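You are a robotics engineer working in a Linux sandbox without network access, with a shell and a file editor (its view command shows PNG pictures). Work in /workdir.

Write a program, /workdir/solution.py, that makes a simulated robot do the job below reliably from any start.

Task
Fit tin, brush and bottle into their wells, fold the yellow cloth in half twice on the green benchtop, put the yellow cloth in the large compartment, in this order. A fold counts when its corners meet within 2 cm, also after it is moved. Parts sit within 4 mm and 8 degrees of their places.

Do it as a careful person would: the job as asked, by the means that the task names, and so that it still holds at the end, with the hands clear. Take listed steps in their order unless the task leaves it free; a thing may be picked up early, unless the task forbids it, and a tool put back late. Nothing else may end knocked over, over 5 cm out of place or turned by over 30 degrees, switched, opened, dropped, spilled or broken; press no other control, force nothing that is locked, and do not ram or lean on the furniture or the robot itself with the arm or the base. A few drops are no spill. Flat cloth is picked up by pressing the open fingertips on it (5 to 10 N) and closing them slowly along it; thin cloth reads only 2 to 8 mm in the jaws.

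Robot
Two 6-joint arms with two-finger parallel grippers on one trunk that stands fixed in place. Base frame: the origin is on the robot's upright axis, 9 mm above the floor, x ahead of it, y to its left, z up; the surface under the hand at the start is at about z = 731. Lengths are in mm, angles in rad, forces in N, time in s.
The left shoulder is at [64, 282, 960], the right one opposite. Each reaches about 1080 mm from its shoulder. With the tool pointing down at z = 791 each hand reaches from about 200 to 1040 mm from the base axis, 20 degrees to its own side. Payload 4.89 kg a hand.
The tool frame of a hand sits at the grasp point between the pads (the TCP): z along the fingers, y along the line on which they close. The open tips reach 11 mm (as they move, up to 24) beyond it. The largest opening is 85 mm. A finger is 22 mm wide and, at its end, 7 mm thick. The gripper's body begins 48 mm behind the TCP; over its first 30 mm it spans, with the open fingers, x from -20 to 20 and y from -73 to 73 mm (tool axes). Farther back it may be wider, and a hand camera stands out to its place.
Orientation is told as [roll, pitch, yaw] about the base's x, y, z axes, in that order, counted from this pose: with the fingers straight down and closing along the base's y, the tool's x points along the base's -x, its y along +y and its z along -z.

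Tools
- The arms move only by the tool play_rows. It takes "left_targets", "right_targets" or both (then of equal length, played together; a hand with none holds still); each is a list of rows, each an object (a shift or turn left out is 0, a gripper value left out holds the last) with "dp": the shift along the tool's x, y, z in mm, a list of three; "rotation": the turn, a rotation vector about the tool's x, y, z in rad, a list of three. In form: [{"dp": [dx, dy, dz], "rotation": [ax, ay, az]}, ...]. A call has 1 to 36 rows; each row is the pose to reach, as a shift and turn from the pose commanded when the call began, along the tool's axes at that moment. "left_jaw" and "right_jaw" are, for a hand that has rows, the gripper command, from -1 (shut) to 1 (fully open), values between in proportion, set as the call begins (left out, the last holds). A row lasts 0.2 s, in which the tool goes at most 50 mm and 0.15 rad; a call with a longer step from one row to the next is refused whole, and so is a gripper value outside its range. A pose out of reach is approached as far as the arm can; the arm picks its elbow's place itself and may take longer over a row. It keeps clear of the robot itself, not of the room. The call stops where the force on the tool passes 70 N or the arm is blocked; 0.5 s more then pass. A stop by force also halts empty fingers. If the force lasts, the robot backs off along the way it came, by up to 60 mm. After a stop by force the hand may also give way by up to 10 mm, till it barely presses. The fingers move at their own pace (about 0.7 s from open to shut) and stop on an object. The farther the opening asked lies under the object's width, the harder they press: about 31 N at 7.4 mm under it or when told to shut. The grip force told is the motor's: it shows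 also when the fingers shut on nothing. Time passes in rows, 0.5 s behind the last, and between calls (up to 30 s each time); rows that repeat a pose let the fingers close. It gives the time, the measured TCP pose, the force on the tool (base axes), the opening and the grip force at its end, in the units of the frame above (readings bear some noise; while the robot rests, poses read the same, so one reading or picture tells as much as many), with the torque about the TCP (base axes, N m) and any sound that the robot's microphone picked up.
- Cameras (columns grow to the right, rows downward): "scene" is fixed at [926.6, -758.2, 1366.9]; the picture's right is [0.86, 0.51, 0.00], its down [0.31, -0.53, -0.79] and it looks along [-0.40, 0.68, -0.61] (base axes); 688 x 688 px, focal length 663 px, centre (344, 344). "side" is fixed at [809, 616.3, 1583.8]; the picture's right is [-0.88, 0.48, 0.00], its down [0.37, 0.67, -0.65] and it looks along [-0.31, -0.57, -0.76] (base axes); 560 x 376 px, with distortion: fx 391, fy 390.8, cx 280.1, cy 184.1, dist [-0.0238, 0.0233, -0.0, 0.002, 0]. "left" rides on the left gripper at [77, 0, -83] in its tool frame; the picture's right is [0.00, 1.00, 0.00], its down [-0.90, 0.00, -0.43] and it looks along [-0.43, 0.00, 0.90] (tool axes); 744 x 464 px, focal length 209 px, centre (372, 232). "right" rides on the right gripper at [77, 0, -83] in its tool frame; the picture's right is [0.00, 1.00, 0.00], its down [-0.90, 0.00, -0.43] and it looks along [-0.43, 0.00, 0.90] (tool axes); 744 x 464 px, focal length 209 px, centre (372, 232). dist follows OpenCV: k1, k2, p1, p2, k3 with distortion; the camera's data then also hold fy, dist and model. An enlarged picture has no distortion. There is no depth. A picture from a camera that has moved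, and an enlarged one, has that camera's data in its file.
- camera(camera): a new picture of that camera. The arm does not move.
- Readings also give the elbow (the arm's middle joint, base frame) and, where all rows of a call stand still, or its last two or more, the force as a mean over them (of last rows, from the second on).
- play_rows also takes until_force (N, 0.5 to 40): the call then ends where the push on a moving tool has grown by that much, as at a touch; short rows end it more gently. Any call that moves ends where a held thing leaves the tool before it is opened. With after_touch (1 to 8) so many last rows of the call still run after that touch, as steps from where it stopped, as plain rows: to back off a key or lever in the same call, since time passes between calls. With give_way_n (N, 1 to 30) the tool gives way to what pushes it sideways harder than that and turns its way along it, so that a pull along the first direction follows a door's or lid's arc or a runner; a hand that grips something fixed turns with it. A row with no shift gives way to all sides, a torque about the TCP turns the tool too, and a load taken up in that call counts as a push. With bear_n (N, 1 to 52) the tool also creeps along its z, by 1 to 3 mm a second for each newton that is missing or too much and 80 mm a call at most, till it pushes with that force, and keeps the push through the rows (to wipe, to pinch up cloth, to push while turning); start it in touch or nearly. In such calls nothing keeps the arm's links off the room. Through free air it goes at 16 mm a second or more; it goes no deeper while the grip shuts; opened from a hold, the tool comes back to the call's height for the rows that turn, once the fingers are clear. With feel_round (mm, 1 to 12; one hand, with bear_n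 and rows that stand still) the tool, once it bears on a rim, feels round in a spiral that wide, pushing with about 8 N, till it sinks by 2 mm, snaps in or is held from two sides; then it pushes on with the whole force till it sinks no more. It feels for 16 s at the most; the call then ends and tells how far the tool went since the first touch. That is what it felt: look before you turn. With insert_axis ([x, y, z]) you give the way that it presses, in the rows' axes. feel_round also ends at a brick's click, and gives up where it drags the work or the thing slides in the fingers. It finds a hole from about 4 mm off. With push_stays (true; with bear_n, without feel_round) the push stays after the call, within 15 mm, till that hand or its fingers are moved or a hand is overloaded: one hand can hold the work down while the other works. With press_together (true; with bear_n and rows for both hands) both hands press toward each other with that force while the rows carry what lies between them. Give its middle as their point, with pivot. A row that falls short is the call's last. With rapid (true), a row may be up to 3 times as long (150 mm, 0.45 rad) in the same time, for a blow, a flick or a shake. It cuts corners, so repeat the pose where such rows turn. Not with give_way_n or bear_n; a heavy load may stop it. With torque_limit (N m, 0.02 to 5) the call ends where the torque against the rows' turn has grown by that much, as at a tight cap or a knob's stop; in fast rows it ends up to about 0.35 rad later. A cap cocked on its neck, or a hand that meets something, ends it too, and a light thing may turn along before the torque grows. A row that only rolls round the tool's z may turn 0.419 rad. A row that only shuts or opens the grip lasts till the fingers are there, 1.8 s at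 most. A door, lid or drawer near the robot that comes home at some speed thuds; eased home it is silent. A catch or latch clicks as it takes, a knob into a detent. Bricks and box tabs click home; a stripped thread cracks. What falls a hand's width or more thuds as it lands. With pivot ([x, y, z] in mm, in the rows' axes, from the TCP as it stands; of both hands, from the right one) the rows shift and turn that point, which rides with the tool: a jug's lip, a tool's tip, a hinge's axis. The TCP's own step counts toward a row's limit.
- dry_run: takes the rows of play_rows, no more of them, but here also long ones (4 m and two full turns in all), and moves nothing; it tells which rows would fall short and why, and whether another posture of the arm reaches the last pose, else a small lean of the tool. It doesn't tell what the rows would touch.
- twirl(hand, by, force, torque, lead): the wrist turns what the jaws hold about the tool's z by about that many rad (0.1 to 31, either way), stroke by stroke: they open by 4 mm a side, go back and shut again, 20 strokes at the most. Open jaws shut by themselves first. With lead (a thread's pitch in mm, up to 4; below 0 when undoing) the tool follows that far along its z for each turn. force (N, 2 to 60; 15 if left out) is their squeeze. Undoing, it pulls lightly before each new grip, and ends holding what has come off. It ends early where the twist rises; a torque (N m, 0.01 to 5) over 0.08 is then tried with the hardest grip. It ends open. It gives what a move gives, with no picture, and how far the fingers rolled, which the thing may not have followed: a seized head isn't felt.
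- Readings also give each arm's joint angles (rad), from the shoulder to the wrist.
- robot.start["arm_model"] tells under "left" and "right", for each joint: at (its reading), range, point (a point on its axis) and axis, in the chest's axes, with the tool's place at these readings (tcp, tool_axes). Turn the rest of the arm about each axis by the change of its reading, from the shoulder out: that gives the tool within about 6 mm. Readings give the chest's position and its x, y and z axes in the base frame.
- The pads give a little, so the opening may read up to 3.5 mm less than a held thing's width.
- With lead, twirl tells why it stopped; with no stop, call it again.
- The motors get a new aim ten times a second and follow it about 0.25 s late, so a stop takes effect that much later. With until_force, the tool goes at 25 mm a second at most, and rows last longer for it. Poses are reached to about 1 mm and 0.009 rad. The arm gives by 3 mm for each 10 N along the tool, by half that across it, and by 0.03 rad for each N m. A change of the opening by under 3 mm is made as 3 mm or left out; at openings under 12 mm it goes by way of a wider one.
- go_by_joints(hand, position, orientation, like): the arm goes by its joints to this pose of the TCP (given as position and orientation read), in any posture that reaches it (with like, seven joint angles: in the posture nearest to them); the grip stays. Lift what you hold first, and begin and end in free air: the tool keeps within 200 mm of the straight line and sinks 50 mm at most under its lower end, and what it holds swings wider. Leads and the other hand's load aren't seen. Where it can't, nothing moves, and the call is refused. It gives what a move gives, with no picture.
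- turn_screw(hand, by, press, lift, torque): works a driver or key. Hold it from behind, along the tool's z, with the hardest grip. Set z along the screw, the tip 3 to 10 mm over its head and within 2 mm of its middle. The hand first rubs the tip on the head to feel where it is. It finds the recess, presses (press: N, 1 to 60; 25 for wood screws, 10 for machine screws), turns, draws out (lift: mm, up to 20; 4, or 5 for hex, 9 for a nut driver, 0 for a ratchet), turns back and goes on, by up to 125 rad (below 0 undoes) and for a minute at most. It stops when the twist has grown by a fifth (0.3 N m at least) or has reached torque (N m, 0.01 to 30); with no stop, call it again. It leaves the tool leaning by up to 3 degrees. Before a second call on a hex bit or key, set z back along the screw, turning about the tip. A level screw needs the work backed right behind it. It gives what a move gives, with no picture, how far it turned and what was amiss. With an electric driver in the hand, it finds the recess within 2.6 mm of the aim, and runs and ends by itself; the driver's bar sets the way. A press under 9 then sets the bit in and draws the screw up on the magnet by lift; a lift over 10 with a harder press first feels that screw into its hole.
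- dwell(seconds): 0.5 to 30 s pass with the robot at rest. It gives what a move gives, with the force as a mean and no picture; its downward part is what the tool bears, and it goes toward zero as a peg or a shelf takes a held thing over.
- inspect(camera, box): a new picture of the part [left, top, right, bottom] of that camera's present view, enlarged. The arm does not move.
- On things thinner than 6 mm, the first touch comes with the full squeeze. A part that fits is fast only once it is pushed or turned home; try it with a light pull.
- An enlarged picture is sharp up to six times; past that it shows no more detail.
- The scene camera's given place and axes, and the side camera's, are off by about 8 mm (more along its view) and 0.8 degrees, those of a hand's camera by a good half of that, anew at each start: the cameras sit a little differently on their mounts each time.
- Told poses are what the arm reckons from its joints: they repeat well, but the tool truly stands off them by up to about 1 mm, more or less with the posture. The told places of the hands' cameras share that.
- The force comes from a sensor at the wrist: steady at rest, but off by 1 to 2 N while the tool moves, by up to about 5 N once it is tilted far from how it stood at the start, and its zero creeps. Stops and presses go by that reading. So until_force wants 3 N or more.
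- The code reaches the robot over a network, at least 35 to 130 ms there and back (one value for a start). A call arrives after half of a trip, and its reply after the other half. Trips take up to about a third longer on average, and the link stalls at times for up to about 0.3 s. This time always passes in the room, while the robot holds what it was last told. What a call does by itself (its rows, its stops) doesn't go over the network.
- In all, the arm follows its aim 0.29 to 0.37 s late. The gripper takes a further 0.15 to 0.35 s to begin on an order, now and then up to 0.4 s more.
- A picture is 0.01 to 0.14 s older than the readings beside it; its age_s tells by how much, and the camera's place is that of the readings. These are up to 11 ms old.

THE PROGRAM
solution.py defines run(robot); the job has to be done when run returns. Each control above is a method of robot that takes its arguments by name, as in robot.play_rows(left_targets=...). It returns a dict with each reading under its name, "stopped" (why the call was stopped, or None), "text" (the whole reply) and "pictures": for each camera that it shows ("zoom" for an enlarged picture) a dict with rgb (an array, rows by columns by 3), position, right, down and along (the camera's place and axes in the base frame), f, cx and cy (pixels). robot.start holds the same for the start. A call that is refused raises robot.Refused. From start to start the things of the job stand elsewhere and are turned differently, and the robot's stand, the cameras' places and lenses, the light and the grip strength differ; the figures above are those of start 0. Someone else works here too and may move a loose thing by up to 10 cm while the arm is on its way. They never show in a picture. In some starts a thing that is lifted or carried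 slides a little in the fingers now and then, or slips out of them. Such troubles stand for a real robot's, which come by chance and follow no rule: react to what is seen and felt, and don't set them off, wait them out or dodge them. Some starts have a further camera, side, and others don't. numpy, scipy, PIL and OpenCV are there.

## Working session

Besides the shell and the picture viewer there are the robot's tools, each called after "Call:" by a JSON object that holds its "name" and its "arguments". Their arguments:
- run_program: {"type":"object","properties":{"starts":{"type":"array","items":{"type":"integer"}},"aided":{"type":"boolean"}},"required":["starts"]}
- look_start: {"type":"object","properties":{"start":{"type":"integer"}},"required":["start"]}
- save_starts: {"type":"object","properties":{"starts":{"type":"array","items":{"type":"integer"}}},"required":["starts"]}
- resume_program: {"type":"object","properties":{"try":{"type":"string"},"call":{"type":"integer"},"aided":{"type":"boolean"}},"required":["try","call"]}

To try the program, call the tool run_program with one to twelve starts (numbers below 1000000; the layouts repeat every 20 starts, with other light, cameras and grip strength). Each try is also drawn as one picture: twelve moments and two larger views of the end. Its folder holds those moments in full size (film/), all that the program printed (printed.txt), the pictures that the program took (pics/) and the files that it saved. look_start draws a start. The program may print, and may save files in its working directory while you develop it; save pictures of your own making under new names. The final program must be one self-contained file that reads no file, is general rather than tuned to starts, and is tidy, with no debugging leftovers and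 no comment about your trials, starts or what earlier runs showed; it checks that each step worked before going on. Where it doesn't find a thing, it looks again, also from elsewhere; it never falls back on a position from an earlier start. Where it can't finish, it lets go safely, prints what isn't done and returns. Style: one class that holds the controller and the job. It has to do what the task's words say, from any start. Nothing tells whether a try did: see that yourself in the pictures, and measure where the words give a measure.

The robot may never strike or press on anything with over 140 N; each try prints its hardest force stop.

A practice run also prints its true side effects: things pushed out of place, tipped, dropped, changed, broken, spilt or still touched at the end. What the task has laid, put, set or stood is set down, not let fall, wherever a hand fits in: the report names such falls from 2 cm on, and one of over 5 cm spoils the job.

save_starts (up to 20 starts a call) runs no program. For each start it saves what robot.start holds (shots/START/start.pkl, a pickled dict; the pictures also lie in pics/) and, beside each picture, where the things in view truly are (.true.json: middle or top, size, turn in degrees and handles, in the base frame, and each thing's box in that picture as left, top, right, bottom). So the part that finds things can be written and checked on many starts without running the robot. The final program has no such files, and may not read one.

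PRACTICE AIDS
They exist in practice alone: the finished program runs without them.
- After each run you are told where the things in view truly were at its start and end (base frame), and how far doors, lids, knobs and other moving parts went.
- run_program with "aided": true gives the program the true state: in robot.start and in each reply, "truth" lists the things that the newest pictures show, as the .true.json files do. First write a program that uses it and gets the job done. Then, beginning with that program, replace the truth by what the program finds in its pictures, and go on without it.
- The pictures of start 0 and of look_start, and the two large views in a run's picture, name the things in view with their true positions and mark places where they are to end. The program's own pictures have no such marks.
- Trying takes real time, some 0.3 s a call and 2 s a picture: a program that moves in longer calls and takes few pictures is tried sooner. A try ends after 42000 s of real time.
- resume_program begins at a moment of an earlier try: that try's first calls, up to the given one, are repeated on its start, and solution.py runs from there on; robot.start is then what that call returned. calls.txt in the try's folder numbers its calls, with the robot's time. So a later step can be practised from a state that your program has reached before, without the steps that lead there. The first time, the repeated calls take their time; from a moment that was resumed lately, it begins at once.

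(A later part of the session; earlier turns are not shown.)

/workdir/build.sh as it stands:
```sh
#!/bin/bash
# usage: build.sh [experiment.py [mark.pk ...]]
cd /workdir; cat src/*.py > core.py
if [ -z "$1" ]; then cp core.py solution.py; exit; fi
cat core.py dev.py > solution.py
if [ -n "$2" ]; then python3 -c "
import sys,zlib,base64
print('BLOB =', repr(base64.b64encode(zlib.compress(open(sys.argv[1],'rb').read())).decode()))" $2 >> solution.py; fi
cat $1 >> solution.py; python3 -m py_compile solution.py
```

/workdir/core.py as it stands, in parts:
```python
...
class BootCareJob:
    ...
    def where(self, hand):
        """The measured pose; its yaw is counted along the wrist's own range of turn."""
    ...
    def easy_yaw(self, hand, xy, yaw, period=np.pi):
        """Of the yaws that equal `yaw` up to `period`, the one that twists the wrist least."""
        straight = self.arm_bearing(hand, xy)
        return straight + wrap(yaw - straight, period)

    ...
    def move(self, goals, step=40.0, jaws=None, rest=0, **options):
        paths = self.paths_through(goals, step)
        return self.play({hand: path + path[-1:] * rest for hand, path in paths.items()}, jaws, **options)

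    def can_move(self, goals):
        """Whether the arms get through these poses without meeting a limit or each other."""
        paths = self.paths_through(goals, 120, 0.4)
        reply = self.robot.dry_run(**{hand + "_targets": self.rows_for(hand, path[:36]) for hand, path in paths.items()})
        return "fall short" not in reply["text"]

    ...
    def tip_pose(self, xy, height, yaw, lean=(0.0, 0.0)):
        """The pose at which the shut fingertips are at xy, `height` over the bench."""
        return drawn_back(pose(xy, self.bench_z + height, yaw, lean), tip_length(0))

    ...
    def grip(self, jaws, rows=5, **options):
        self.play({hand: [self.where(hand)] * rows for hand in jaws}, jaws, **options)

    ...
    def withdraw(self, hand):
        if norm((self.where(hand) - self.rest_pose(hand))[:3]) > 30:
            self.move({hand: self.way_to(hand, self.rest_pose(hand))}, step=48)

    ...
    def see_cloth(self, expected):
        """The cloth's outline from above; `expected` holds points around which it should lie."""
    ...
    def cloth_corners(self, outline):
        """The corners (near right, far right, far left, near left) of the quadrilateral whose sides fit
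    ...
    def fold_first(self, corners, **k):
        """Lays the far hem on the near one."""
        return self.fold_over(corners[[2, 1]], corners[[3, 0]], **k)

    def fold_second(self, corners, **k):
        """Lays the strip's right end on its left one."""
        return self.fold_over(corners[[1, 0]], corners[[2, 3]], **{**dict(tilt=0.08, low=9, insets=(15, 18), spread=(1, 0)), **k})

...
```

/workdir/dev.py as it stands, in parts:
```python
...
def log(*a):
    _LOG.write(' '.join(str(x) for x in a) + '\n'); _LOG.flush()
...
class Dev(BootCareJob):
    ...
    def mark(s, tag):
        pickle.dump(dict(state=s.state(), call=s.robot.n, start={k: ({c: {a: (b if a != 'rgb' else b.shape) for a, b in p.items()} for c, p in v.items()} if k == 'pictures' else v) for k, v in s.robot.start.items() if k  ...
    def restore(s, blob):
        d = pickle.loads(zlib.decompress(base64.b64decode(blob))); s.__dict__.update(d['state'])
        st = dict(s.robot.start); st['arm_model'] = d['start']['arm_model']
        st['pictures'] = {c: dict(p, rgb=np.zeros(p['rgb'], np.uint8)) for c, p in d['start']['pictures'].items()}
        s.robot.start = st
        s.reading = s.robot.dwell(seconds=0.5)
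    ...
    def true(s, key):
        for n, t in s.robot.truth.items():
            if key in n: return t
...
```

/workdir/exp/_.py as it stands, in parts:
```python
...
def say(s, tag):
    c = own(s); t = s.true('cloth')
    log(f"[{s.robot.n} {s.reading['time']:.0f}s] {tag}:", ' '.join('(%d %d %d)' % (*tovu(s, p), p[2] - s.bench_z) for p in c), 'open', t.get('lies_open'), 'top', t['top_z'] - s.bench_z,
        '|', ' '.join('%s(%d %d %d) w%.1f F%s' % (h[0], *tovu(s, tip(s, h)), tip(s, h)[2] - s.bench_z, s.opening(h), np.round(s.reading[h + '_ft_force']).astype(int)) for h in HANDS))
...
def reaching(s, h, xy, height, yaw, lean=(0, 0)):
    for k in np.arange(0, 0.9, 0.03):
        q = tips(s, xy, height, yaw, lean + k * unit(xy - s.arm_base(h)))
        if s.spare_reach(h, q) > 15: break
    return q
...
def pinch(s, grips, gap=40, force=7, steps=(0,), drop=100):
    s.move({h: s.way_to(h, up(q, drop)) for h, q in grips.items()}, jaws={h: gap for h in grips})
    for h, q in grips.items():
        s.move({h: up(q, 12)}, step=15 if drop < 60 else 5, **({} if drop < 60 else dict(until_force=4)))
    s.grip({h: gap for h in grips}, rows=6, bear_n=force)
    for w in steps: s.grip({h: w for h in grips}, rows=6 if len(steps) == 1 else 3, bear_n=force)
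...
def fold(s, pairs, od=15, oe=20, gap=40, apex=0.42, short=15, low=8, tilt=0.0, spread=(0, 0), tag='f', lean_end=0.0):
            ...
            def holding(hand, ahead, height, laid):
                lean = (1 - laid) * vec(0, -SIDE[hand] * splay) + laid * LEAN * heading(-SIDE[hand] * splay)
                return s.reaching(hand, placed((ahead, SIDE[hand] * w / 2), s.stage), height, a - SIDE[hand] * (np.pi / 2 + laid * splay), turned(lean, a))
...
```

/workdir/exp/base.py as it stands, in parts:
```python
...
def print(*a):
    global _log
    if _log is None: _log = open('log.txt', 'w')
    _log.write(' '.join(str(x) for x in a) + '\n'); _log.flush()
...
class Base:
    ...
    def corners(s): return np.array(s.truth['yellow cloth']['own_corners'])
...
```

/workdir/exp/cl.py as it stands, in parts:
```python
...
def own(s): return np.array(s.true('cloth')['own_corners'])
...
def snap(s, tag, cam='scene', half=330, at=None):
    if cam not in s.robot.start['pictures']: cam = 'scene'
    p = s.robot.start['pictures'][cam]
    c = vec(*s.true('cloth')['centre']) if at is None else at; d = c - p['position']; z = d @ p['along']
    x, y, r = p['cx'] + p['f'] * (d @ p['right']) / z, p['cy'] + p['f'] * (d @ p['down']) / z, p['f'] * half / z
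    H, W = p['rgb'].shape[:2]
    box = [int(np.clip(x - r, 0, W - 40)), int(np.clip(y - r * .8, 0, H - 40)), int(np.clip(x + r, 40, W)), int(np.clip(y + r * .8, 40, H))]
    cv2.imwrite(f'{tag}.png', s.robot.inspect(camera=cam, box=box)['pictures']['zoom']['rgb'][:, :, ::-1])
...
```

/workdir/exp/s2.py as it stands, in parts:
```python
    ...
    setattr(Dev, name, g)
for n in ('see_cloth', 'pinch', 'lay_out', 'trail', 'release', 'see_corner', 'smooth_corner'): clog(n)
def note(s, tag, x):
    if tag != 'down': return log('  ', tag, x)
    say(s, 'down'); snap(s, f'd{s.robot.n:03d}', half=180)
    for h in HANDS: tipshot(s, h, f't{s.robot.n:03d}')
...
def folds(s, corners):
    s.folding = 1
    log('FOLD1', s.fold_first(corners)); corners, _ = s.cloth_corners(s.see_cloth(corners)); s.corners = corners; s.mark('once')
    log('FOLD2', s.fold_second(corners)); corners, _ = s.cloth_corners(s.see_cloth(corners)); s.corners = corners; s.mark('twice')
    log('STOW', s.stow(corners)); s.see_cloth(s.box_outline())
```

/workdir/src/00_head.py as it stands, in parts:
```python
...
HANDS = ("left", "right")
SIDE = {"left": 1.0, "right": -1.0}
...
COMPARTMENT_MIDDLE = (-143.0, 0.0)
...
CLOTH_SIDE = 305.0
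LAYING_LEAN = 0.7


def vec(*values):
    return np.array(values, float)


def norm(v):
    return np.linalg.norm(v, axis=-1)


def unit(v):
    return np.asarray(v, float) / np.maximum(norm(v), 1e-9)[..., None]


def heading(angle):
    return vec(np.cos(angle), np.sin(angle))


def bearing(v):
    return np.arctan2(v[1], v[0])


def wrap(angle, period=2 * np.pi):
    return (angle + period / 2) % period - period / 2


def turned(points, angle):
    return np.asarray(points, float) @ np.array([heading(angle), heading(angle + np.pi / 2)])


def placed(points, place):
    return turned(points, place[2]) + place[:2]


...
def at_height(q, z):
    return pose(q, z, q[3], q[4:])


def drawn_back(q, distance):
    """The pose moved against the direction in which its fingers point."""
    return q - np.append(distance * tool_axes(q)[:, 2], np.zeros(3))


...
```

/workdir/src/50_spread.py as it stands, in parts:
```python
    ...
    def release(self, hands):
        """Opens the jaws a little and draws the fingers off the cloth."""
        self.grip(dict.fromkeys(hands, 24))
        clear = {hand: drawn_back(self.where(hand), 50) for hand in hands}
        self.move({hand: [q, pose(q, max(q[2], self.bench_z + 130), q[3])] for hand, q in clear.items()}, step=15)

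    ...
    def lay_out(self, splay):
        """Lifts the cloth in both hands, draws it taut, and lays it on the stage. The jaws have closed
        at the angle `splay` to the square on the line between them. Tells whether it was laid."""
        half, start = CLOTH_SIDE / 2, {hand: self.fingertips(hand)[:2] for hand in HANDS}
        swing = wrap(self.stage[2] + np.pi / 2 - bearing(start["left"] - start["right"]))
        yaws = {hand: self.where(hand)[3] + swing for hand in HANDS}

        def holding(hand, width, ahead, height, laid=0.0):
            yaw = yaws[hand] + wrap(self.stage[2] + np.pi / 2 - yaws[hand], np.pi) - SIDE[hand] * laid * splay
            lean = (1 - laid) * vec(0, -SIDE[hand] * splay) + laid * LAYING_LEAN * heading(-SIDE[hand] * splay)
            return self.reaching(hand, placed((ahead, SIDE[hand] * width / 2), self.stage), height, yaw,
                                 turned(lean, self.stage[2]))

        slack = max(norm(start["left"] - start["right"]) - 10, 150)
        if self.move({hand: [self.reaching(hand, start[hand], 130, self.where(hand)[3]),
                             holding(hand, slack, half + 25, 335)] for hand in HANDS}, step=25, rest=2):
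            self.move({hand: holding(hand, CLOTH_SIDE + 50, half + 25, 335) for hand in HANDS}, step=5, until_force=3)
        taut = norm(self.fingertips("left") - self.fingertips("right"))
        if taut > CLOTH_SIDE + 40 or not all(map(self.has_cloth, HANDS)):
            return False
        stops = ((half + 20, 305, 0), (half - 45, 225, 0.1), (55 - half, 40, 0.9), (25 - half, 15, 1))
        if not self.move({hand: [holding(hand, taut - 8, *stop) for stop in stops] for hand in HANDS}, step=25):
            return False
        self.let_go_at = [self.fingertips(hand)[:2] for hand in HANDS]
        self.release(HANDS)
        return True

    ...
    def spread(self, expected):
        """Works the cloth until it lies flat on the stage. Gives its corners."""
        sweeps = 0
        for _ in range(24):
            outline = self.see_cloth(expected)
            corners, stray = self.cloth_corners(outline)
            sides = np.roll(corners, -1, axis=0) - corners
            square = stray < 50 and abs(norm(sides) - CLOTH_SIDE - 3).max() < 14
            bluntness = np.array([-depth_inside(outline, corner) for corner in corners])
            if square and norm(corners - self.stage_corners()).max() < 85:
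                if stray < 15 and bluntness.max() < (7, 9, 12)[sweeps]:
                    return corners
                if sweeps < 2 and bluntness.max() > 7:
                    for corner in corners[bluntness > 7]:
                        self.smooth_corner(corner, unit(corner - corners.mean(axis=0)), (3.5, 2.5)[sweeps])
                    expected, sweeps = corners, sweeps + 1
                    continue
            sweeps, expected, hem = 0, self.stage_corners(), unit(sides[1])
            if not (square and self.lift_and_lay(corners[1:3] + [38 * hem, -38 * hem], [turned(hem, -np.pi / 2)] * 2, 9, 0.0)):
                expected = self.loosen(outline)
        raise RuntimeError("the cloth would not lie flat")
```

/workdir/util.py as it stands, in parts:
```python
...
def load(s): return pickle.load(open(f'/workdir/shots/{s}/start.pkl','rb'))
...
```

```bash
cd /workdir && cat dev.py; cat exp/f2.py; echo ------; cat exp/f3.py; echo -----; cat exp/i1.py; echo ----; cat exp/k1.py; ls runs | tail -50; cat mont.py
```

```text
# ---------------- development harness (not part of the final program)
import pickle, time, traceback, functools, base64, zlib
np.set_printoptions(precision=2, suppress=True, linewidth=220)
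_LOG = open('log.txt', 'w')
def log(*a):
    _LOG.write(' '.join(str(x) for x in a) + '\n'); _LOG.flush()
def brief(x):
    if isinstance(x, dict) and 'image' in x: return f"<view {x.get('n')}>"
    if isinstance(x, dict): return '{' + ', '.join(f'{k}:{brief(v)}' for k, v in x.items()) + '}'
    if isinstance(x, np.ndarray): return str(x).replace('\n', '') if x.size <= 16 else f'<{x.shape}>'
    if isinstance(x, (tuple, list)): return '(' + ', '.join(brief(v) for v in x[:8]) + ')'
    if isinstance(x, (float, np.floating)): return '%.2f' % x
    if callable(x): return 'fn'
    return str(x)
class Spy:
    def __init__(s, robot):
        s.robot = robot; s.start = robot.start; s.Refused = robot.Refused; s.n = 0; s.truth = {}; s.pic = None; s.note(robot.start)
    def note(s, r):
        for x in r.get('truth') or []: s.truth[x['name']] = x
        if r.get('pictures'): s.pic = list(r['pictures'].values())[0]
    def __getattr__(s, name):
        def call(**kw):
            r = getattr(s.robot, name)(**kw); s.n += 1; s.note(r)
            if r.get('stopped') and 'as much as was asked' not in r['stopped']: log('   STOP', s.n, r['stopped'])
            extra = [l for l in r['text'].split('\n') if 'sound' in l or 'heard' in l or 'short' in l or 'felt' in l]
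            if extra: log('   TEXT', s.n, [l[:10] + l[l.find('('):][:75] if '(' in l else l for l in extra])
            return r
        return call
class Dev(BootCareJob):
    depth = 0
    def __init__(s, robot):
        super().__init__(Spy(robot))
    def state(s): return {k: v for k, v in s.__dict__.items() if k not in ('robot', 'reading', 'depth') and not callable(v)}
    def mark(s, tag):
        pickle.dump(dict(state=s.state(), call=s.robot.n, start={k: ({c: {a: (b if a != 'rgb' else b.shape) for a, b in p.items()} for c, p in v.items()} if k == 'pictures' else v) for k, v in s.robot.start.items() if k in ('arm_model', 'pictures')}), open(f'mark_{tag}.pk', 'wb')); log('MARK', tag, 'call', s.robot.n)
    def restore(s, blob):
        d = pickle.loads(zlib.decompress(base64.b64decode(blob))); s.__dict__.update(d['state'])
        st = dict(s.robot.start); st['arm_model'] = d['start']['arm_model']
        st['pictures'] = {c: dict(p, rgb=np.zeros(p['rgb'], np.uint8)) for c, p in d['start']['pictures'].items()}
        s.robot.start = st
        s.reading = s.robot.dwell(seconds=0.5)
    def look(s, hand, *a, **k):
        v = super().look(hand, *a, **k); v['n'] = s.robot.n
        cv2.imwrite(f'v{s.robot.n:03d}.png', s.robot.pic['rgb'][:, :, ::-1])
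        pickle.dump(dict(view={k: x for k, x in v.items() if k != 'image'}, truth=dict(s.robot.truth), state=s.state(), where={h: s.where(h) for h in HANDS}, width={h: s.opening(h) for h in HANDS}), open(f'v{s.robot.n:03d}.pkl', 'wb'))
        return v
    def true(s, key):
        for n, t in s.robot.truth.items():
            if key in n: return t
    def tell(s, key):
        t = s.true(key)
        return '' if not t else str({k: t[k] for k in ('centre', 'yaw', 'tilt', 'own_corners', 'lies_open', 'top_z', 'top') if k in t}).replace('.0', '').replace("'", '')
def trace(*names):
    for name in names:
        def make(name, f):
            @functools.wraps(f)
            def g(s, *a, **k):
                s.depth += 1
                try: r = f(s, *a, **k)
                finally: s.depth -= 1
                key = next((x for x in a if isinstance(x, str) and x in PARTS), None)
                log(' ' * s.depth + f"[{s.robot.n} {s.reading['time']:.0f}s] {name}({', '.join(brief(x) for x in a)}) -> {brief(r)}", s.tell(key) if key else '')
                return r
            return g
        setattr(Dev, name, make(name, getattr(Dev, name)))
def guarded(f):
    def run(robot):
        s = Dev(robot); t = time.time()
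        try: f(s)
        except Exception: log(traceback.format_exc()); print(traceback.format_exc().strip().split('\n')[-1][:200])
        log('END', s.reading['time'], 'real', time.time() - t, 'cpu', time.process_time())
    return run
def cheat(s):
    t = s.true('benchtop'); s.bench_z = t['top'][2]; a = np.radians(t['yaw'] + 90)
    s.bench = placed(rectangle((345, 610)), vec(*t['top'][:2], a))
    s.box = vec(*(vec(*s.true('care box')['centre'][:2]) + 103 * heading(a)), a)
    s.T = vec(*t['top'][:2], a)
def tplace(s, name):
    t = s.true(name); return vec(*t['centre'][:2], np.radians(t['yaw']))
import os
RUN = int(os.path.basename(os.getcwd())[:3])
V = {23: dict(low=14), 24: dict(low=15, lean=0.45, sweep=False), 25: dict(low=14, insets=(12, 38))}
def dpat(s, h, corner, out, force, rows):
    yaw = s.easy_yaw(h, corner, bearing(out) + np.pi / 2)
    s.travel(h, s.tip_pose(corner - 40 * out, 30, yaw), 0)
    s.move({h: [s.tip_pose(corner - 30 * out, 20, yaw), s.tip_pose(corner - 10 * out, 10, yaw)]}, step=5)
    s.grip({h: 0}, rows=rows, bear_n=force); say(s, 'pressed'); s.move({h: s.tip_pose(corner - 10 * out, 50, yaw)}, step=10, rest=3); say(s, f'patted {force} {rows}')
@guarded
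def run(s):
    s.restore(BLOB); log(V.get(RUN))
    if RUN == 25:
        for force, rows in ((5, 5), (5, 30), (25, 8), (25, 30)): dpat(s, 'right', s.corners[0] + 8 * heading(s.T[2] + np.pi / 2), -heading(s.T[2]), force, rows)
    s.fold_second(s.corners, **V.get(RUN, {})); corners, _ = s.cloth_corners(s.see_cloth(s.corners)); s.corners = corners; s.mark('twice')
    dpat(s, 'left', corners[3], unit(corners[3] - corners[1]), 15, 15); log(gaps(s))
    s.stow(corners); s.see_cloth(s.box_outline())
------

@guarded
def run(s):
    s.restore(BLOB); s.folding = 0; s.picks = ''
    for i, (lean, stat, gap, depth, inset) in enumerate(((0.06, 1, 40, 31, 18), (0.06, 0, 40, 31, 18), (0.13, 1, 40, 31, 18), (0.13, 0, 40, 31, 18), (0.05, 1, 56, 47, 18), (0.05, 0, 56, 47, 18), (0, 1, 50, 62, 18), (0, 0, 50, 62, 18))):
        for h, pair, other in (('right', [0, 3], [1, 2]), ('left', [1, 2], [0, 3])):
            c = own(s); way = unit((c[other].mean(0) - c[pair].mean(0))[:2]); n = turned(way, -SIDE[h] * -np.pi / 2); n *= np.sign(n @ heading(s.T[2]))
            p = (c[pair, :2] @ way).min() * way + (c[pair, :2] @ n).max() * n - 2 * way + inset * n
            yaw = s.easy_yaw(h, p, bearing(n), 2 * np.pi); rel = lambda: ' '.join('(%d %d %d)' % ((x[:2] - p) @ way, (x[:2] - p) @ n, x[2] - s.bench_z) for x in own(s)[pair])
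            before = rel()
            BootCareJob.pinch(s, {h: s.tip_pose(p + (depth - gap / 2) * way, 0, yaw, lean * way)}, gap, way if stat else None); w = s.opening(h); z = s.fingertips(h)[2]; at = s.fingertips(h)[:2]
            s.move({h: s.tip_pose(at + 25 * way, 70, yaw)}, step=15, rest=2); tipshot(s, h, f't{i}{h[0]}'); w2 = s.opening(h); hang = (own(s)[pair, 2] - s.bench_z - s.fingertips(h)[2]).round()
            s.move({h: s.tip_pose(p + depth * way, 5, yaw)}, step=8, rest=1); s.grip({h: 20}); s.move({h: [s.tip_pose(p - 15 * way, 5, yaw), s.tip_pose(p - 20 * way, 35, yaw)]}, step=6)
            log(i, h, (lean, stat, gap, depth), 'before', before, 'w', w, w2, 'z %.1f' % z, 'hang', hang, 'after', rel(), 'far end', ((own(s)[other, :2] - c[other, :2]) @ way).round())
-----
def view(s, tag):
    o = s.see_cloth(own(s)[:, :2]); cs, stray = s.cloth_corners(o); c = own(s)
    cs = np.array([cs[norm(cs - p[:2]).argmin()] for p in c])
    log(tag, 'view', s.robot.n, 'stray %.0f' % stray, 'corner off', norm(cs - c[:, :2]).round(), 'z', (c[:, 2] - s.bench_z).round(), 'open', s.true('cloth')['lies_open']); return cs
def wipe(s, cs, k, height=None, force=4):
    m = cs.mean(0); out = unit(cs[k] - m); h = 'left' if tovu(s, cs[k])[1] > tovu(s, m)[1] else 'right'; o = OTHER[h]
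    yaw = s.easy_yaw(h, cs[k], bearing(out) + np.pi / 2)
    a, b = cs[k] - 70 * out, cs[k] + 15 * out
    if height is not None:
        s.travel(h, s.tip_pose(a, 30, yaw), 0); s.move({h: [s.tip_pose(a, height, yaw), s.tip_pose(b, height, yaw)]}, step=8)
    else:
        p = m - 20 * out
        s.travel(o, s.tip_pose(p, 30, s.T[2] - SIDE[o] * np.pi / 2), 0); s.touch_down(o, s.bench_z + 20); s.grip({o: 0}, rows=3, bear_n=15, push_stays=True)
        s.move({h: s.way_to(h, s.tip_pose(a, 30, yaw))}, jaws={h: 0}); s.touch_down(h, s.bench_z + 20); s.move({h: pose(b, s.where(h)[2], yaw)}, step=8, bear_n=force)
        s.rise(o, 130)
    s.rise(h, 130); say(s, f'wiped {k}')
def hem_lay(s, i, j, inset=55, od=10, gap=40):
    c = own(s)[:, :2]; m = c.mean(0)
    if tovu(s, c[i])[1] < tovu(s, c[j])[1]: i, j = j, i
    e = unit(c[j] - c[i]); out = turned(e, np.pi / 2); out *= np.sign(out @ (c[i] - m))
    for h in HANDS: s.withdraw(h)
    P = dict(left=c[i] + inset * e, right=c[j] - inset * e)
    grips = {h: s.pinch_pose(h, P[h], out, od, P[OTHER[h]]) for h in HANDS}
    s.pinch(grips, gap); say(s, 'pinched')
    for h in HANDS: tipshot(s, h, f't{s.robot.n:03d}')
    half = 152; start = {h: s.fingertips(h)[:2] for h in HANDS}; width = norm(start['left'] - start['right']) - 2
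    swing = wrap(s.stage[2] + np.pi / 2 - bearing(start["left"] - start["right"])); yaws = {h: s.where(h)[3] + swing for h in HANDS}
    P = lambda h, ahead, height, laid: s.reaching(h, placed((ahead, SIDE[h] * width / 2), s.stage), height, yaws[h], laid * LAYING_LEAN * heading(s.stage[2]))
    s.move({h: [s.reaching(h, start[h], 130, s.where(h)[3]), P(h, half + 30, 335, 0)] for h in HANDS}, step=25, rest=2); snap(s, f'h{s.robot.n:03d}')
    s.move({h: [P(h, *x) for x in ((half + 20, 300, 0), (half - 50, 225, 0.1), (55 - half, 40, 0.9), (20 - half, 15, 1))] for h in HANDS}, step=25); snap(s, f'h{s.robot.n:03d}')
    s.release(HANDS)
Dev.dev_note = lambda s, h, seen, flap: log('  flap', h, round(flap, 1)) or say(s, 'mid')
@guarded
def run(s):
    if s.robot.start['time'] > 300:
        s.restore(BLOB); cs = view(s, 'start')
        for k in (3, 2, 1): wipe(s, cs, k, 3)
        cs = view(s, 'hover')
        for k in (3, 2, 1): wipe(s, cs, k)
        view(s, 'pinned')
    else:
        s.restore(BLOB2); s.choose_stage(); view(s, 'start')
        for i, j, inset, od in ((0, 1, 55, 10), (2, 3, 70, 3), (0, 1, 40, 3)):
            hem_lay(s, i, j, inset, od); view(s, f'laid {inset} {od}')
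----
LAY = [(816.0, -4.0, 731.0, -86.0, 684.0, -348.0), (836.0, -50.0, 738.0, -84.0, 714.0, -398.0), (758.0, -275.0, 739.0, -103.0, 533.0, -567.0), (684.0, -5.0, 750.0, -85.0, 561.0, -353.0), (815.0, 97.0, 735.0, -83.0, 703.0, -255.0), (769.0, 147.0, 732.0, -78.0, 689.0, -214.0), (827.0, 205.0, 731.0, -77.0, 751.0, -157.0), (666.0, 54.0, 732.0, -81.0, 565.0, -301.0), (739.0, -168.0, 736.0, -102.0, 518.0, -463.0), (727.0, -160.0, 737.0, -96.0, 541.0, -478.0), (741.0, -72.0, 744.0, -92.0, 576.0, -402.0), (807.0, 65.0, 736.0, -85.0, 680.0, -281.0), (696.0, -180.0, 742.0, -96.0, 506.0, -496.0), (806.0, -258.0, 730.0, -104.0, 573.0, -544.0), (748.0, -240.0, 750.0, -100.0, 536.0, -542.0), (727.0, -185.0, 733.0, -99.0, 519.0, -490.0), (760.0, 91.0, 742.0, -80.0, 664.0, -266.0), (722.0, 72.0, 731.0, -84.0, 603.0, -278.0), (704.0, -174.0, 746.0, -97.0, 511.0, -488.0), (714.0, 61.0, 734.0, -82.0, 610.0, -293.0)]
def plan(s, hands, carried, targets, splays, insets, depth=31, gap=40):
    way = unit((targets - carried).sum(axis=0)); across = turned(way, np.pi / 2); across *= np.sign(across @ (carried[1] - carried[0])); arcs = {}; grips = {}
    for hand, corner, target, inward, inset, splay in zip(hands, carried, targets, (across, -across), insets, splays):
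        yaw = s.easy_yaw(hand, (corner + target) / 2, bearing(inward), 2 * np.pi)
        P = lambda share, h: s.tip_pose(corner + inset * inward + 11 * way + share * (target - corner), h, yaw, splay * inward)
        grips[hand] = P(0, 0); arcs[hand] = [P(0.5, 100), P(0.98, 5), P(0.98, 100)]
    return s.can_move({hand: path + arcs[hand] for hand, path in s.approaches(grips).items()})
@guarded
def run(s):
    global log
    for h in HANDS: s.withdraw(h)
    real = log; log = lambda *a: None
    for i, (x, y, z, yaw, bx, by) in enumerate(LAY):
        a = np.radians(yaw + 90); s.bench_z = z; s.T = vec(x, y, a); s.bench = placed(rectangle((345, 610)), s.T); s.box = vec(*(vec(bx, by) + 103 * heading(a)), a)
        s.choose_stage(); c = s.stage_corners(); half = 152; out = []
        for splay, w in ((np.pi / 4, 275), (0, 235), (np.pi / 4, 337)):
          for LEAN in (0.7, 0.5, 0.3, 0):
            def holding(hand, ahead, height, laid):
                lean = (1 - laid) * vec(0, -SIDE[hand] * splay) + laid * LEAN * heading(-SIDE[hand] * splay)
                return s.reaching(hand, placed((ahead, SIDE[hand] * w / 2), s.stage), height, a - SIDE[hand] * (np.pi / 2 + laid * splay), turned(lean, a))
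            if s.can_move({h: [holding(h, *p) for p in ((half + 25, 335, 0), (half - 45, 225, .1), (55 - half, 40, .9), (25 - half, 15, 1))] + [drawn_back(holding(h, 25 - half, 15, 1), 50)] for h in HANDS}): break
          else: LEAN = None
          out.append(LEAN)
        f1 = plan(s, HANDS, c[[2, 1]], c[[3, 0]], (0, 0), (15, 15))
        c[1] = (c[0] + c[1]) / 2; c[2] = (c[2] + c[3]) / 2; res = []
        for hands in (HANDS, HANDS[::-1]):
            for share in (1, 0.5, 0):
                res.append(''.join(str(k) if plan(s, hands, c[[1, 0]], c[[2, 3]], (0.1 * k * share, 0.1 * k * (1 - share)), (15, 14)) else '.' for k in range(6)))
        real(i, 'robot', tovu(s, vec(0, 0)).round(), 'yaw', round(yaw + 90), 'stage', tovu(s, s.stage).round(), 'lay', out, 'f1', f1, ' '.join(res))
    log = real
002_start0
003_start10
003_start19
003_start3
003_start7
004_start0
004_start12
005_start0
005_start13
005_start17
005_start19
006_start1
006_start19
006_start2
006_start3
006_start4
006_start5
007_start12
007_start15
007_start19
007_start8
008_start12
008_start8
008_start9
009_start9
010_start9
011_start9
012_start9
013_start9
014_start0
014_start1
014_start2
014_start3
014_start4
014_start5
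014_start6
014_start7
015_start0
016_start0
017_start0
018_start0
019_start9
020_start0
021_start0
022_start0
023_start0
024_start0
025_start0
026_start0
import sys, cv2, numpy as np, os
# usage: mont.py out cols width files...
out, cols, w = sys.argv[1], int(sys.argv[2]), int(sys.argv[3])
ims=[cv2.imread(f) for f in sys.argv[4:]]
h=max(int(i.shape[0]*w/i.shape[1]) for i in ims)
if os.environ.get('H'): h=int(os.environ['H'])
res=[]
for f,i in zip(sys.argv[4:],ims):
    k=min(w/i.shape[1],h/i.shape[0]); i=cv2.resize(i,None,fx=k,fy=k,interpolation=cv2.INTER_AREA)
    c=np.zeros((h,w,3),np.uint8); i=i[:h,:w]; c[:i.shape[0],:i.shape[1]]=i
    cv2.putText(c,'/'.join(f.split('/')[-2:])[:-4].replace('start','s'),(4,14),0,.45,(0,0,255),1); res.append(c)
while len(res)%cols: res.append(res[0]*0)
cv2.imwrite(out,np.vstack([np.hstack(res[i:i+cols]) for i in range(0,len(res),cols)]),[cv2.IMWRITE_JPEG_QUALITY,88])
```

```bash
cd /workdir && python3 -c "
import json
d=json.load(open('shots/0/pics/000_scene.true.json')); print(json.dumps(d)[:3000])"; ls shots/0 shots/0/pics; ls runs/023_start0 | head -50
```

```text
{"time_s": 0.0, "things": [{"name": "red balm tin", "centre": [557.0, 405.0, 743.0], "size": [56.0, 56.0, 25.0], "yaw": 30.0, "tilt": 0, "foot_top_z": [731.0, 756.0], "box": [473, 222, 502, 246]}, {"name": "boot brush", "centre": [581.0, 296.0, 745.0], "size": [80.0, 34.0, 28.0], "yaw": 75.0, "tilt": 0, "foot_top_z": [731.0, 759.0], "box": [459, 244, 498, 276]}, {"name": "small oil bottle", "centre": [532.0, 163.0, 764.0], "size": [30.0, 30.0, 66.0], "yaw": -27.0, "tilt": 0, "foot_top_z": [731.0, 797.0], "box": [415, 257, 434, 297]}, {"name": "yellow cloth", "centre": [764.0, 230.0, 752.0], "corners": [[889.0, 146.0, 731.0], [713.0, 371.0, 736.0], [713.0, 371.0, 736.0], [798.0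, 90.0, 740.0]], "top_z": 799.0, "own_corners": [[713.0, 371.0, 736.0], [737.0, 219.0, 731.0], [889.0, 146.0, 731.0], [675.0, 188.0, 731.0]], "lies_open": 0.28, "box": [506, 255, 632, 363]}, {"name": "green benchtop", "top": [816.0, -4.0, 731.0], "size": [1220.0, 690.0], "yaw": -86.0}, {"name": "large compartment", "top": [644.0, -351.0, 735.0], "size": [204.0, 204.0], "yaw": -86.0}, {"name": "black care box", "centre": [684.0, -348.0, 746.0], "size": [212.0, 292.0, 30.0], "yaw": -86.0, "tilt": 0, "foot_top_z": [731.0, 761.0], "box": [191, 422, 508, 675]}]}
shots/0:
pics
start.pkl

shots/0/pics:
000_left.json
000_left.png
000_left.true.json
000_right.json
000_right.png
000_right.true.json
000_scene.json
000_scene.png
000_scene.true.json
000_side.json
000_side.png
000_side.true.json
calls.txt
d019.png
d046.png
film
film.png
log.txt
mark_twice.pk
o12.pk
o13.pk
pics
printed.txt
solution.py
t016.png
t017.png
t020.png
t021.png
t043.png
v028.pkl
v028.png
v029.pkl
v029.png
v051.pkl
v051.png
v052.pkl
v052.png
```

```bash
cd /workdir && cp src/60_fold.py exp/old_fold.txt && cat > src/60_fold.py <<'EOF'

    # ------------------------------------------------------ folding the cloth

    def fold_paths(self, fold, hands, carried, targets, splays):
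        """For each hand: the pinch at its corner, the arc to the target, and the stroke that unrolls the hem."""
        way = unit((targets - carried).sum(axis=0))
        across = turned(way, np.pi / 2)
        across *= np.sign(across @ (carried[1] - carried[0]))
        paths = {}
        for hand, corner, target, inward, splay in zip(hands, carried, targets, (across, -across), splays):
            start = corner + fold["inset"] * inward + PINCH_DEPTH * way
            end = target + fold["inset"] * inward + (fold["beyond"] - PINCH_DEPTH) * way
            yaw = self.easy_yaw(hand, (start + end) / 2, bearing(inward), 2 * np.pi)
            apex = 0.42 * norm(end - start)
            arc = ((0.03, 25), (0.3, 0.85 * apex), (0.5, apex), (0.7, 0.75 * apex), (0.9, 35), (1, fold["low"]))
            stops = [(start + share * (end - start), height) for share, height in arc]
            stops.append((end + (PINCH_DEPTH + 5) * way, fold["lowest"]))
            paths[hand] = [self.reaching(hand, start - PINCH_GAP / 2 * way, 0, yaw, splay * inward + fold["tilt"] * way,
                                         across=across)]
            paths[hand] += [self.reaching(hand, xy, height, yaw, splay * inward) for xy, height in stops]
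        return paths

    def plan_fold(self, fold, carried, targets):
        """Paths along which the two arms get past each other, with the hands as upright as can be."""
        for splay in (0.0, 0.3, 0.4, 0.5, 0.6)[int(norm(carried[0] - carried[1]) < 250):]:
            for share in (0.5, 0.0, 1.0):
                for hands in (HANDS, HANDS[::-1]):
                    paths = self.fold_paths(fold, hands, carried, targets, (splay * share, splay * (1 - share)))
                    approaches = self.approaches({hand: path[0] for hand, path in paths.items()})
                    if self.can_move({hand: approaches[hand] + paths[hand] for hand in HANDS}):
                        self.dev_note("plan", (splay, share, hands))
                        return paths
        return None

    def fold_over(self, fold, corners):
        """Lays two corners of the cloth, one in each hand, on the other two and presses them down."""
        carried, targets = corners[fold["carried"]], corners[fold["targets"]]
        for hand in HANDS:
            self.withdraw(hand)
        paths = self.plan_fold(fold, carried, targets)
        if paths is None:
            return False
        way = unit((targets - carried).sum(axis=0))
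        if len(self.pinch({hand: path[0] for hand, path in paths.items()}, PINCH_GAP, way)) < 2:
            self.release(HANDS)
            return False
        self.move({hand: path[1:-1] for hand, path in paths.items()}, step=15, rest=1)
        self.dev_note("down", 0)
        self.grip(dict.fromkeys(HANDS, 20))
        self.move({hand: path[-1] for hand, path in paths.items()}, step=5)
        self.grip(dict.fromkeys(HANDS, 20), rows=6, bear_n=6)
        self.dev_note("say", "pressed")
        self.move({hand: at_height(self.where(hand), self.bench_z + 130) for hand in HANDS}, step=15)
        return True

    def stow(self, corners, gap=50, depth=39):
        """Takes the folded cloth by its spine and draws it over the rim into the large compartment."""
        spine, leftward = (corners[0] + corners[1]) / 2, unit(corners[2] + corners[3] - corners[0] - corners[1])
        yaw = self.easy_yaw("right", spine, bearing(leftward) + np.pi / 2)
        if not self.pinch({"right": self.reaching("right", spine + (depth - gap / 2) * leftward, 0, yaw, 0.12 * leftward)}, gap, leftward):
            self.release(["right"])
            return False
        middle, inward = placed(COMPARTMENT_MIDDLE, self.box), heading(self.box[2] - np.pi / 2)
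        turn = wrap(bearing(-inward) - bearing(leftward))
        self.move({"right": [self.tip_pose(spine, 25, yaw)] + [
            self.tip_pose(middle + along * inward, height, yaw + turn)
            for along, height in ((-150, 48), (-40, 48), (10, 30), (90 - depth, 18))]}, step=15, rest=1)
        self.release(["right"])
        return True
EOF
python3 - <<'EOF'
import re
p='src/00_head.py'; s=open(p).read()
s=s.replace('''LAYING_LEAN = 0.7
''','''LAYING_LEAN = 0.7
PINCH_GAP, PINCH_DEPTH = 40.0, 31.0
FOLDS = (dict(carried=[2, 1], targets=[3, 0], inset=14.0, beyond=0.0, tilt=0.03, low=14.0, lowest=4.0),
         dict(carried=[1, 0], targets=[2, 3], inset=14.0, beyond=0.0, tilt=0.08, low=20.0, lowest=8.0))
''')
open(p,'w').write(s)
p='src/50_spread.py'; s=open(p).read()
s=s.replace('''        def holding(hand, width, ahead, height, laid=0.0):''','''        def holding(hand, width, ahead, height, laid=0.0, last_lean=0.0):''')
s=s.replace('''laid * LAYING_LEAN * heading(-SIDE[hand] * splay)''','''laid * last_lean * heading(-SIDE[hand] * splay)''')
s=s.replace('''        if not self.move({hand: [holding(hand, taut - 8, *stop) for stop in stops] for hand in HANDS}, step=25):
            return False
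''','''        for lean in LAYING_LEAN * vec(1, 0.85, 0.7, 0.45, 0):
            paths = {hand: [holding(hand, taut - 8, *stop, lean) for stop in stops] for hand in HANDS}
            if self.can_move({hand: path + [drawn_back(path[-1], 50)] for hand, path in paths.items()}):
                break
        if not self.move(paths, step=25):
            return False
''')
s=s.replace('''                if sweeps < 2 and bluntness.max() > 7:''','''                if sweeps < 2 and bluntness.max() > 7 and (sweeps == 0 or norm(corners - expected).max() < 15):''')
open(p,'w').write(s)
p='exp/s2.py'; s=open(p).read()
s=s.replace("'release', 'see_corner', 'smooth_corner'","'release', 'smooth_corner'")
s=s.replace("    if tag != 'down': return log('  ', tag, x)","    if tag == 'say': return say(s, x)\n    if tag != 'down': return log('  ', tag, x)")
s=s.replace("s.fold_first(corners)","s.fold_over(FOLDS[0], corners)").replace("s.fold_second(corners)","s.fold_over(FOLDS[1], corners)")
open(p,'w').write(s)
EOF
cat > exp/b1.py <<'EOF'

@guarded
def run(s):
    s.restore(BLOB); folds(s, s.corners)
EOF
cat > mk.sh <<'EOF'
#!/bin/bash
# usage: mk.sh X [mark.pk]
cd /workdir; (cat exp/cl.py exp/s2.py; echo; cat exp/$1.py) > exp/_.py; ./build.sh exp/_.py $2
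EOF
chmod +x mk.sh; ./mk.sh b1 runs/020_start0/mark_flat.pk
```

```text
(no output)
```

Call:
{"name": "resume_program", "arguments": {"try": "020_start0", "call": 259, "aided": true}}

```text
start 0: the program ran to its end; ended at 888 s after 70 calls; force stops 0; side effects: none; picture: runs/027_start0/film.png
truly, at the start (base frame, mm): red balm tin middle [557.0, 405.0, 743.0], turned 30.0 degrees; boot brush middle [581.0, 296.0, 745.0], turned 75.0 degrees; small oil bottle middle [532.0, 163.0, 764.0], turned -27.0 degrees; yellow cloth middle [764.0, 230.0, 752.0], its own corners [[713.0, 371.0, 736.0], [737.0, 219.0, 731.0], [889.0, 146.0, 731.0], [675.0, 188.0, 731.0]], 28% lying open; green benchtop top [816.0, -4.0, 731.0], turned -86.0 degrees; large compartment top [644.0, -351.0, 735.0], turned -86.0 degrees; black care box middle [684.0, -348.0, 746.0], turned -86.0 degrees
truly, at the end (base frame, mm): red balm tin middle [557.0, 405.0, 743.0], turned 30.0 degrees; boot brush middle [476.0, 543.0, 745.0], turned 35.0 degrees; small oil bottle middle [576.0, 549.0, 764.0], turned 20.0 degrees; yellow cloth middle [644.0, -352.0, 740.0], its own corners [[569.0, -285.0, 743.0], [570.0, -271.0, 741.0], [566.0, -269.0, 740.0], [575.0, -308.0, 752.0]], 26% lying open; green benchtop top [816.0, -4.0, 731.0], turned -86.0 degrees; large compartment top [644.0, -351.0, 735.0], turned -86.0 degrees; black care box middle [684.0, -348.0, 746.0], turned -86.0 degrees
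```

```bash
cd /workdir && cat runs/027_start0/log.txt; ls runs/027_start0
```

```text
   plan (0.0, 0.5, ('left', 'right'))
[12 767s] pinch: (-35 -122 0) (-25 177 12) (-305 190 10) (-316 -111 6) open 0.93 top 15.799999999999955 | l(-25 174 1) w1.6 F[2 0 6] r(-35 -104 1) w2.3 F[2 0 7]
[15 773s] down: (-290 -119 11) (-275 186 22) (-306 189 9) (-322 -109 7) open 0.51 top 26.799999999999955 | l(-276 184 11) w1.6 F[ 1 -2  1] r(-289 -101 13) w2.3 F[0 1 2]
[21 780s] pressed: (-327 -115 1) (-309 191 0) (-313 191 0) (-328 -112 0) open 0.51 top 11.799999999999955 | l(-310 185 1) w19.6 F[0 0 6] r(-324 -100 2) w20.3 F[0 0 5]
FOLD1 True
SEE [26 791s] (-320 -114 16) (-307 192 5) (-312 191 5) (-326 -109 0) open 0.51 quad [311. 155. 316. 155.] stray 4 [-2.  4.  4.  4.] [5, 18, 301, 303, 306, 308]
MARK once call 26
   plan (0.3, 0.5, ('left', 'right'))
[38 820s] pinch: (-320 -85 28) (-306 194 5) (-311 193 5) (-310 -84 0) open 0.47 top 28.799999999999955 | l(-180 -92 4) w6.8 F[ 1 -2  8] r(-307 -84 3) w2.9 F[ 1 -1  6]
[41 826s] down: (-309 163 43) (-303 211 5) (-308 209 5) (-299 162 15) open 0.26 top 44.799999999999955 | l(-170 163 16) w2.0 F[0 0 1] r(-296 163 18) w2.3 F[ 1 -1  2]
[47 833s] pressed: (-302 208 16) (-300 218 0) (-303 216 0) (-302 198 10) open 0.26 top 16.799999999999955 | l(-167 198 3) w20.0 F[0 0 6] r(-293 200 5) w19.6 F[-1 -1  6]
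FOLD2 True
SEE [52 847s] (-302 215 9) (-300 217 5) (-303 215 5) (-303 192 16) open 0.27 quad [158. 161. 156. 156.] stray 4 [0. 2. 1. 4.] [4, 4, 5, 24, 26, 27]
MARK twice call 52
[62 871s] pinch: (-307 219 6) (-306 221 5) (-308 220 4) (-305 193 17) open 0.24 top 30.799999999999955 | l(-364 740 253) w85.1 F[1 0 1] r(-244 91 2) w8.5 F[-1 -3  7]
STOW True
SEE [70 888s] (-265 -263 11) (-264 -249 9) (-267 -246 8) (-261 -286 20) open 0.26 quad [172. 159. 158. 158.] stray 9 [3. 2. 3. 3.] [5, 14, 17, 25, 39, 42]
END 888.3 real 285.17567777633667 cpu 1.809657886
calls.txt
d015.png
d041.png
d064.png
film
film.png
log.txt
mark_once.pk
mark_twice.pk
o11.pk
o12.pk
o13.pk
pics
printed.txt
solution.py
t012.png
t013.png
t016.png
t017.png
t038.png
t039.png
t042.png
t043.png
t062.png
v025.pkl
v025.png
v026.pkl
v026.png
v051.pkl
v051.png
v052.pkl
v052.png
v069.pkl
v069.png
v070.pkl
v070.png
```

```bash
cd /workdir && R=runs/027_start0; H=280 python3 mont.py view/m.jpg 4 440 $R/t012.png $R/t013.png $R/t016.png $R/t017.png $R/t038.png $R/t039.png $R/t042.png $R/t043.png $R/v026.png $R/v052.png $R/t062.png $R/v070.png
```

```text
(no output)
```

View /workdir/view/m.jpg

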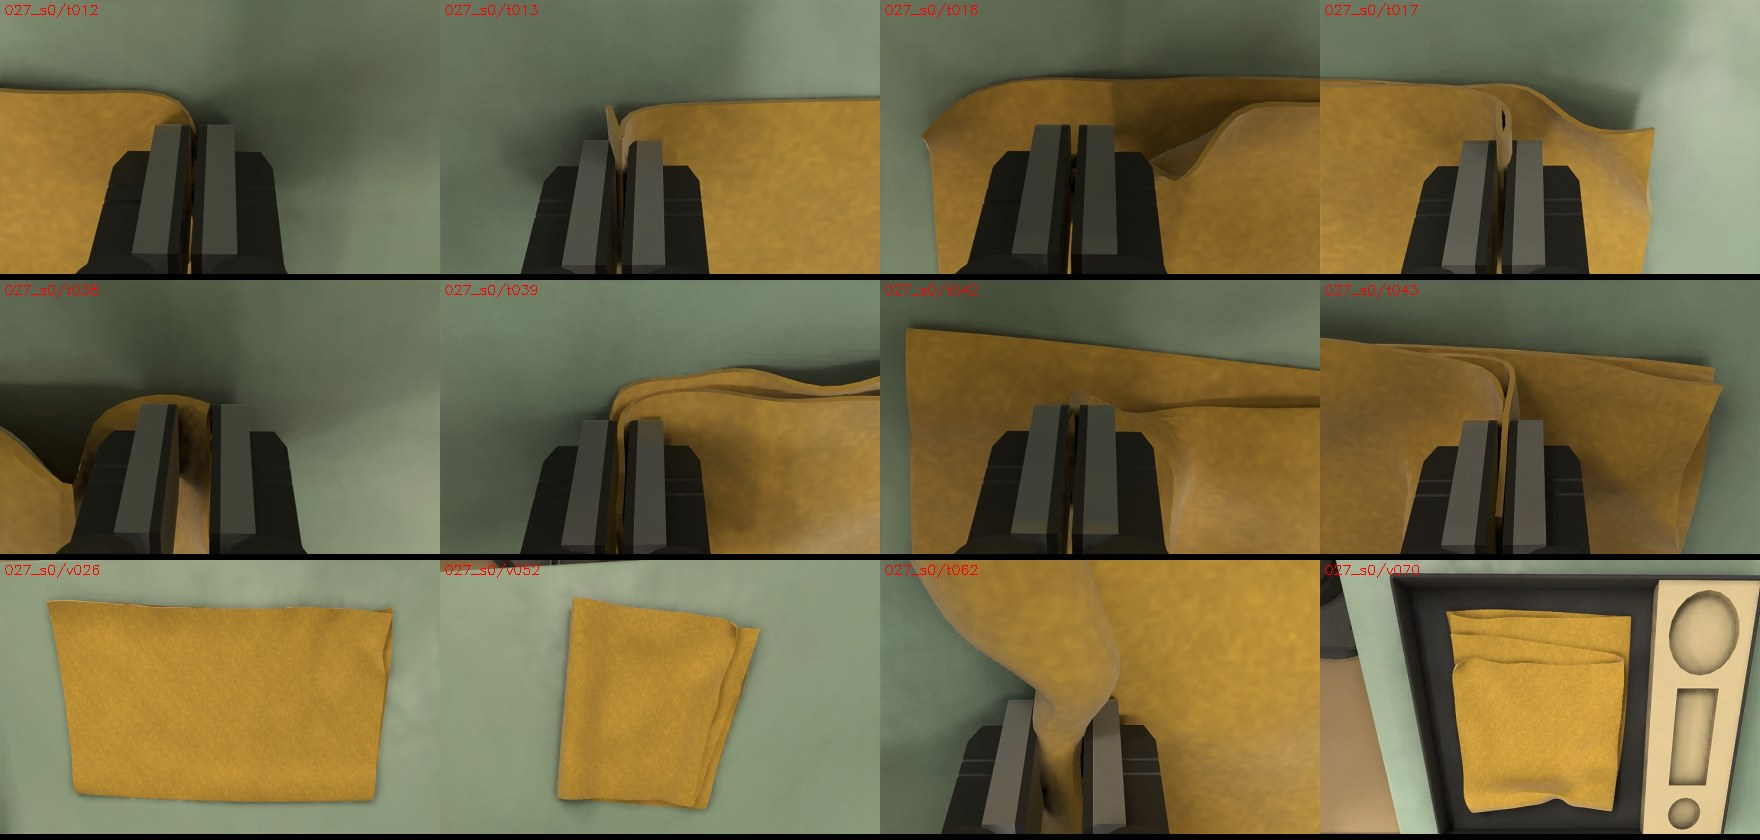

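```bash
cd /workdir && grep -l hang runs/02*/log.txt | xargs grep -h hang | cut -c1-230
```

```text
0 right (0.06, 1, 40, 31) before (2 -18 18) (7 -24 1) w 2.9 2.9 z 2.4 hang [17.  1.] after (4 -30 16) (10 -30 0) far end [-1. -1.]
0 left (0.06, 1, 40, 31) before (4 -17 5) (1 -26 9) w 3.2 3.2 z 2.4 hang [21. 17.] after (-24 -9 6) (-28 -26 11) far end [-29. -28.]
1 right (0.06, 0, 40, 31) before (1 -18 16) (7 -18 0) w 2.9 2.9 z 2.6 hang [29. -0.] after (-9 -31 15) (-10 -30 0) far end [-22. -22.]
1 left (0.06, 0, 40, 31) before (6 -17 5) (1 -30 9) w 2.9 2.3 z 1.8 hang [18. 14.] after (-8 -32 12) (-5 -26 10) far end [-12. -11.]
2 right (0.13, 1, 40, 31) before (3 -19 14) (1 -17 0) w 8.5 2.9 z 1.7 hang [19.  2.] after (1 -28 14) (3 -25 0) far end [0. 1.]
2 left (0.13, 1, 40, 31) before (1 -23 12) (4 -17 10) w 3.2 3.2 z 1.1 hang [22. 14.] after (-9 -28 33) (1 -30 8) far end [-2.  0.]
3 right (0.13, 0, 40, 31) before (2 -23 15) (2 -17 0) w 2.9 2.3 z 1.8 hang [15.  0.] after (-3 -32 13) (2 -22 0) far end [-3.  1.]
3 left (0.13, 0, 40, 31) before (1 -17 12) (9 -18 8) w 2.0 1.6 z 2.0 hang [ 20. -61.] after (2 -16 7) (2 -27 5) far end [-6. -3.]
4 right (0.05, 1, 56, 47) before (2 -26 10) (5 -18 -4) w 10.8 4.3 z 2.4 hang [20.  0.] after (-37 -21 4) (-24 -21 -9) far end [-46. -46.]
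4 left (0.05, 1, 56, 47) before (2 -17 7) (1 -28 5) w 3.6 3.6 z 1.6 hang [31. 10.] after (-27 4 62) (-46 -26 1) far end [-54. -41.]
5 right (0.05, 0, 56, 47) before (2 -31 -24) (3 -18 -33) w 4.9 4.9 z 1.6 hang [ -3. -35.] after (-40 -14 -58) (-26 15 -50) far end [-30. -41.]
5 left (0.05, 0, 56, 47) before (3 -30 -9) (1 -17 -28) w 3.2 3.2 z 1.6 hang [32.  1.] after (-22 -31 49) (-33 -40 42) far end [-353. -348.]
6 right (0, 1, 50, 62) before (23 -66 -250) (2 -18 -246) w 0.0 0.0 z 0.0 hang [-808. -793.] after (31 42 -740) (32 69 -725) far end [  29. -114.]
6 left (0, 1, 50, 62) before (1 -179 -740) (42 -18 -726) w 0.0 0.0 z -0.7 hang [-808. -794.] after (1 -179 -740) (42 -18 -726) far end [0. 0.]
7 right (0, 0, 50, 62) before (29 -22 -740) (2 -18 -725) w 0.0 0.0 z 0.0 hang [-808. -792.] after (29 -22 -740) (2 -18 -725) far end [0. 0.]
7 left (0, 0, 50, 62) before (1 -179 -740) (42 -18 -726) w 0.0 0.0 z -0.7 hang [-809. -795.] after (1 -179 -740) (42 -18 -726) far end [0. 0.]
```

```bash
cd /workdir && cat > exp/m0.py <<'EOF'
def midfold(s, P, way, gap=36, lean=0.6, splay=0.0, end=None, force=7, low=10, tag='m', top=165):
    hands = list(P); mid = np.mean([P[h] for h in hands], 0); G = {}; paths = {}
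    end = 75 * way if end is None else end - mid
    for h in hands:
        n = turned(way, np.pi / 2)
        if len(hands) > 1: n *= np.sign(n @ (mid - P[h]))
        yaw = s.easy_yaw(h, P[h], bearing(n), 2 * np.pi if len(hands) > 1 else np.pi)
        G[h] = s.tip_pose(P[h], 0, yaw, splay * n)
        paths[h] = [s.reaching(h, P[h], 90, yaw, splay * n)] + [s.reaching(h, P[h] + end + x * way, z, yaw, splay * n - k * lean * way) for x, z, k in ((-150, top, 0), (-140, 148, 0), (-100, 110, 0.1), (-30, 30, 0.9), (0, low, 1))]
    for h in HANDS: s.withdraw(h)
    log('feasible', s.can_move({h: s.approaches(G)[h] + paths[h] for h in hands}))
    s.pinch(G, gap, None, force)
    s.move({h: p[:2] for h, p in paths.items()}, step=15, rest=2); say(s, 'hang'); snap(s, f'{tag}{s.robot.n:03d}', half=200)
    s.move({h: p[2:] for h, p in paths.items()}, step=15, rest=1); say(s, 'laid')
    s.release(hands)
    corners, _ = s.cloth_corners(s.see_cloth(own(s)[:, :2] * 0.5 + 0.5 * vec(*s.true('cloth')['centre'][:2]))); s.corners = corners; snap(s, f'{tag}{s.robot.n:03d}', half=200)
    return corners
EOF
cat > exp/m1.py <<'EOF'
@guarded
def run(s):
    s.restore(BLOB); s.folding = 1; c = s.corners
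    way = unit(c[0] + c[3] - c[1] - c[2]); left = turned(way, -np.pi / 2)
    c = midfold(s, dict(left=(c[2] + c[3]) / 2 - 40 * left, right=(c[0] + c[1]) / 2 + 40 * left), way); s.mark('once')
    way = unit(c[0] + c[1] - c[2] - c[3]); far = turned(way, np.pi / 2)
    c = midfold(s, dict(left=(c[1] + c[2]) / 2 - 14 * far, right=(c[0] + c[3]) / 2 + 14 * far), way, splay=0.15, lean=0.0, low=14); s.mark('twice')
EOF
sed -i 's#cat exp/cl.py exp/s2.py; echo;#cat exp/cl.py exp/s2.py; echo; cat exp/m0.py;#' mk.sh; ./mk.sh m1 runs/020_start0/mark_flat.pk
```

```text
(no output)
```

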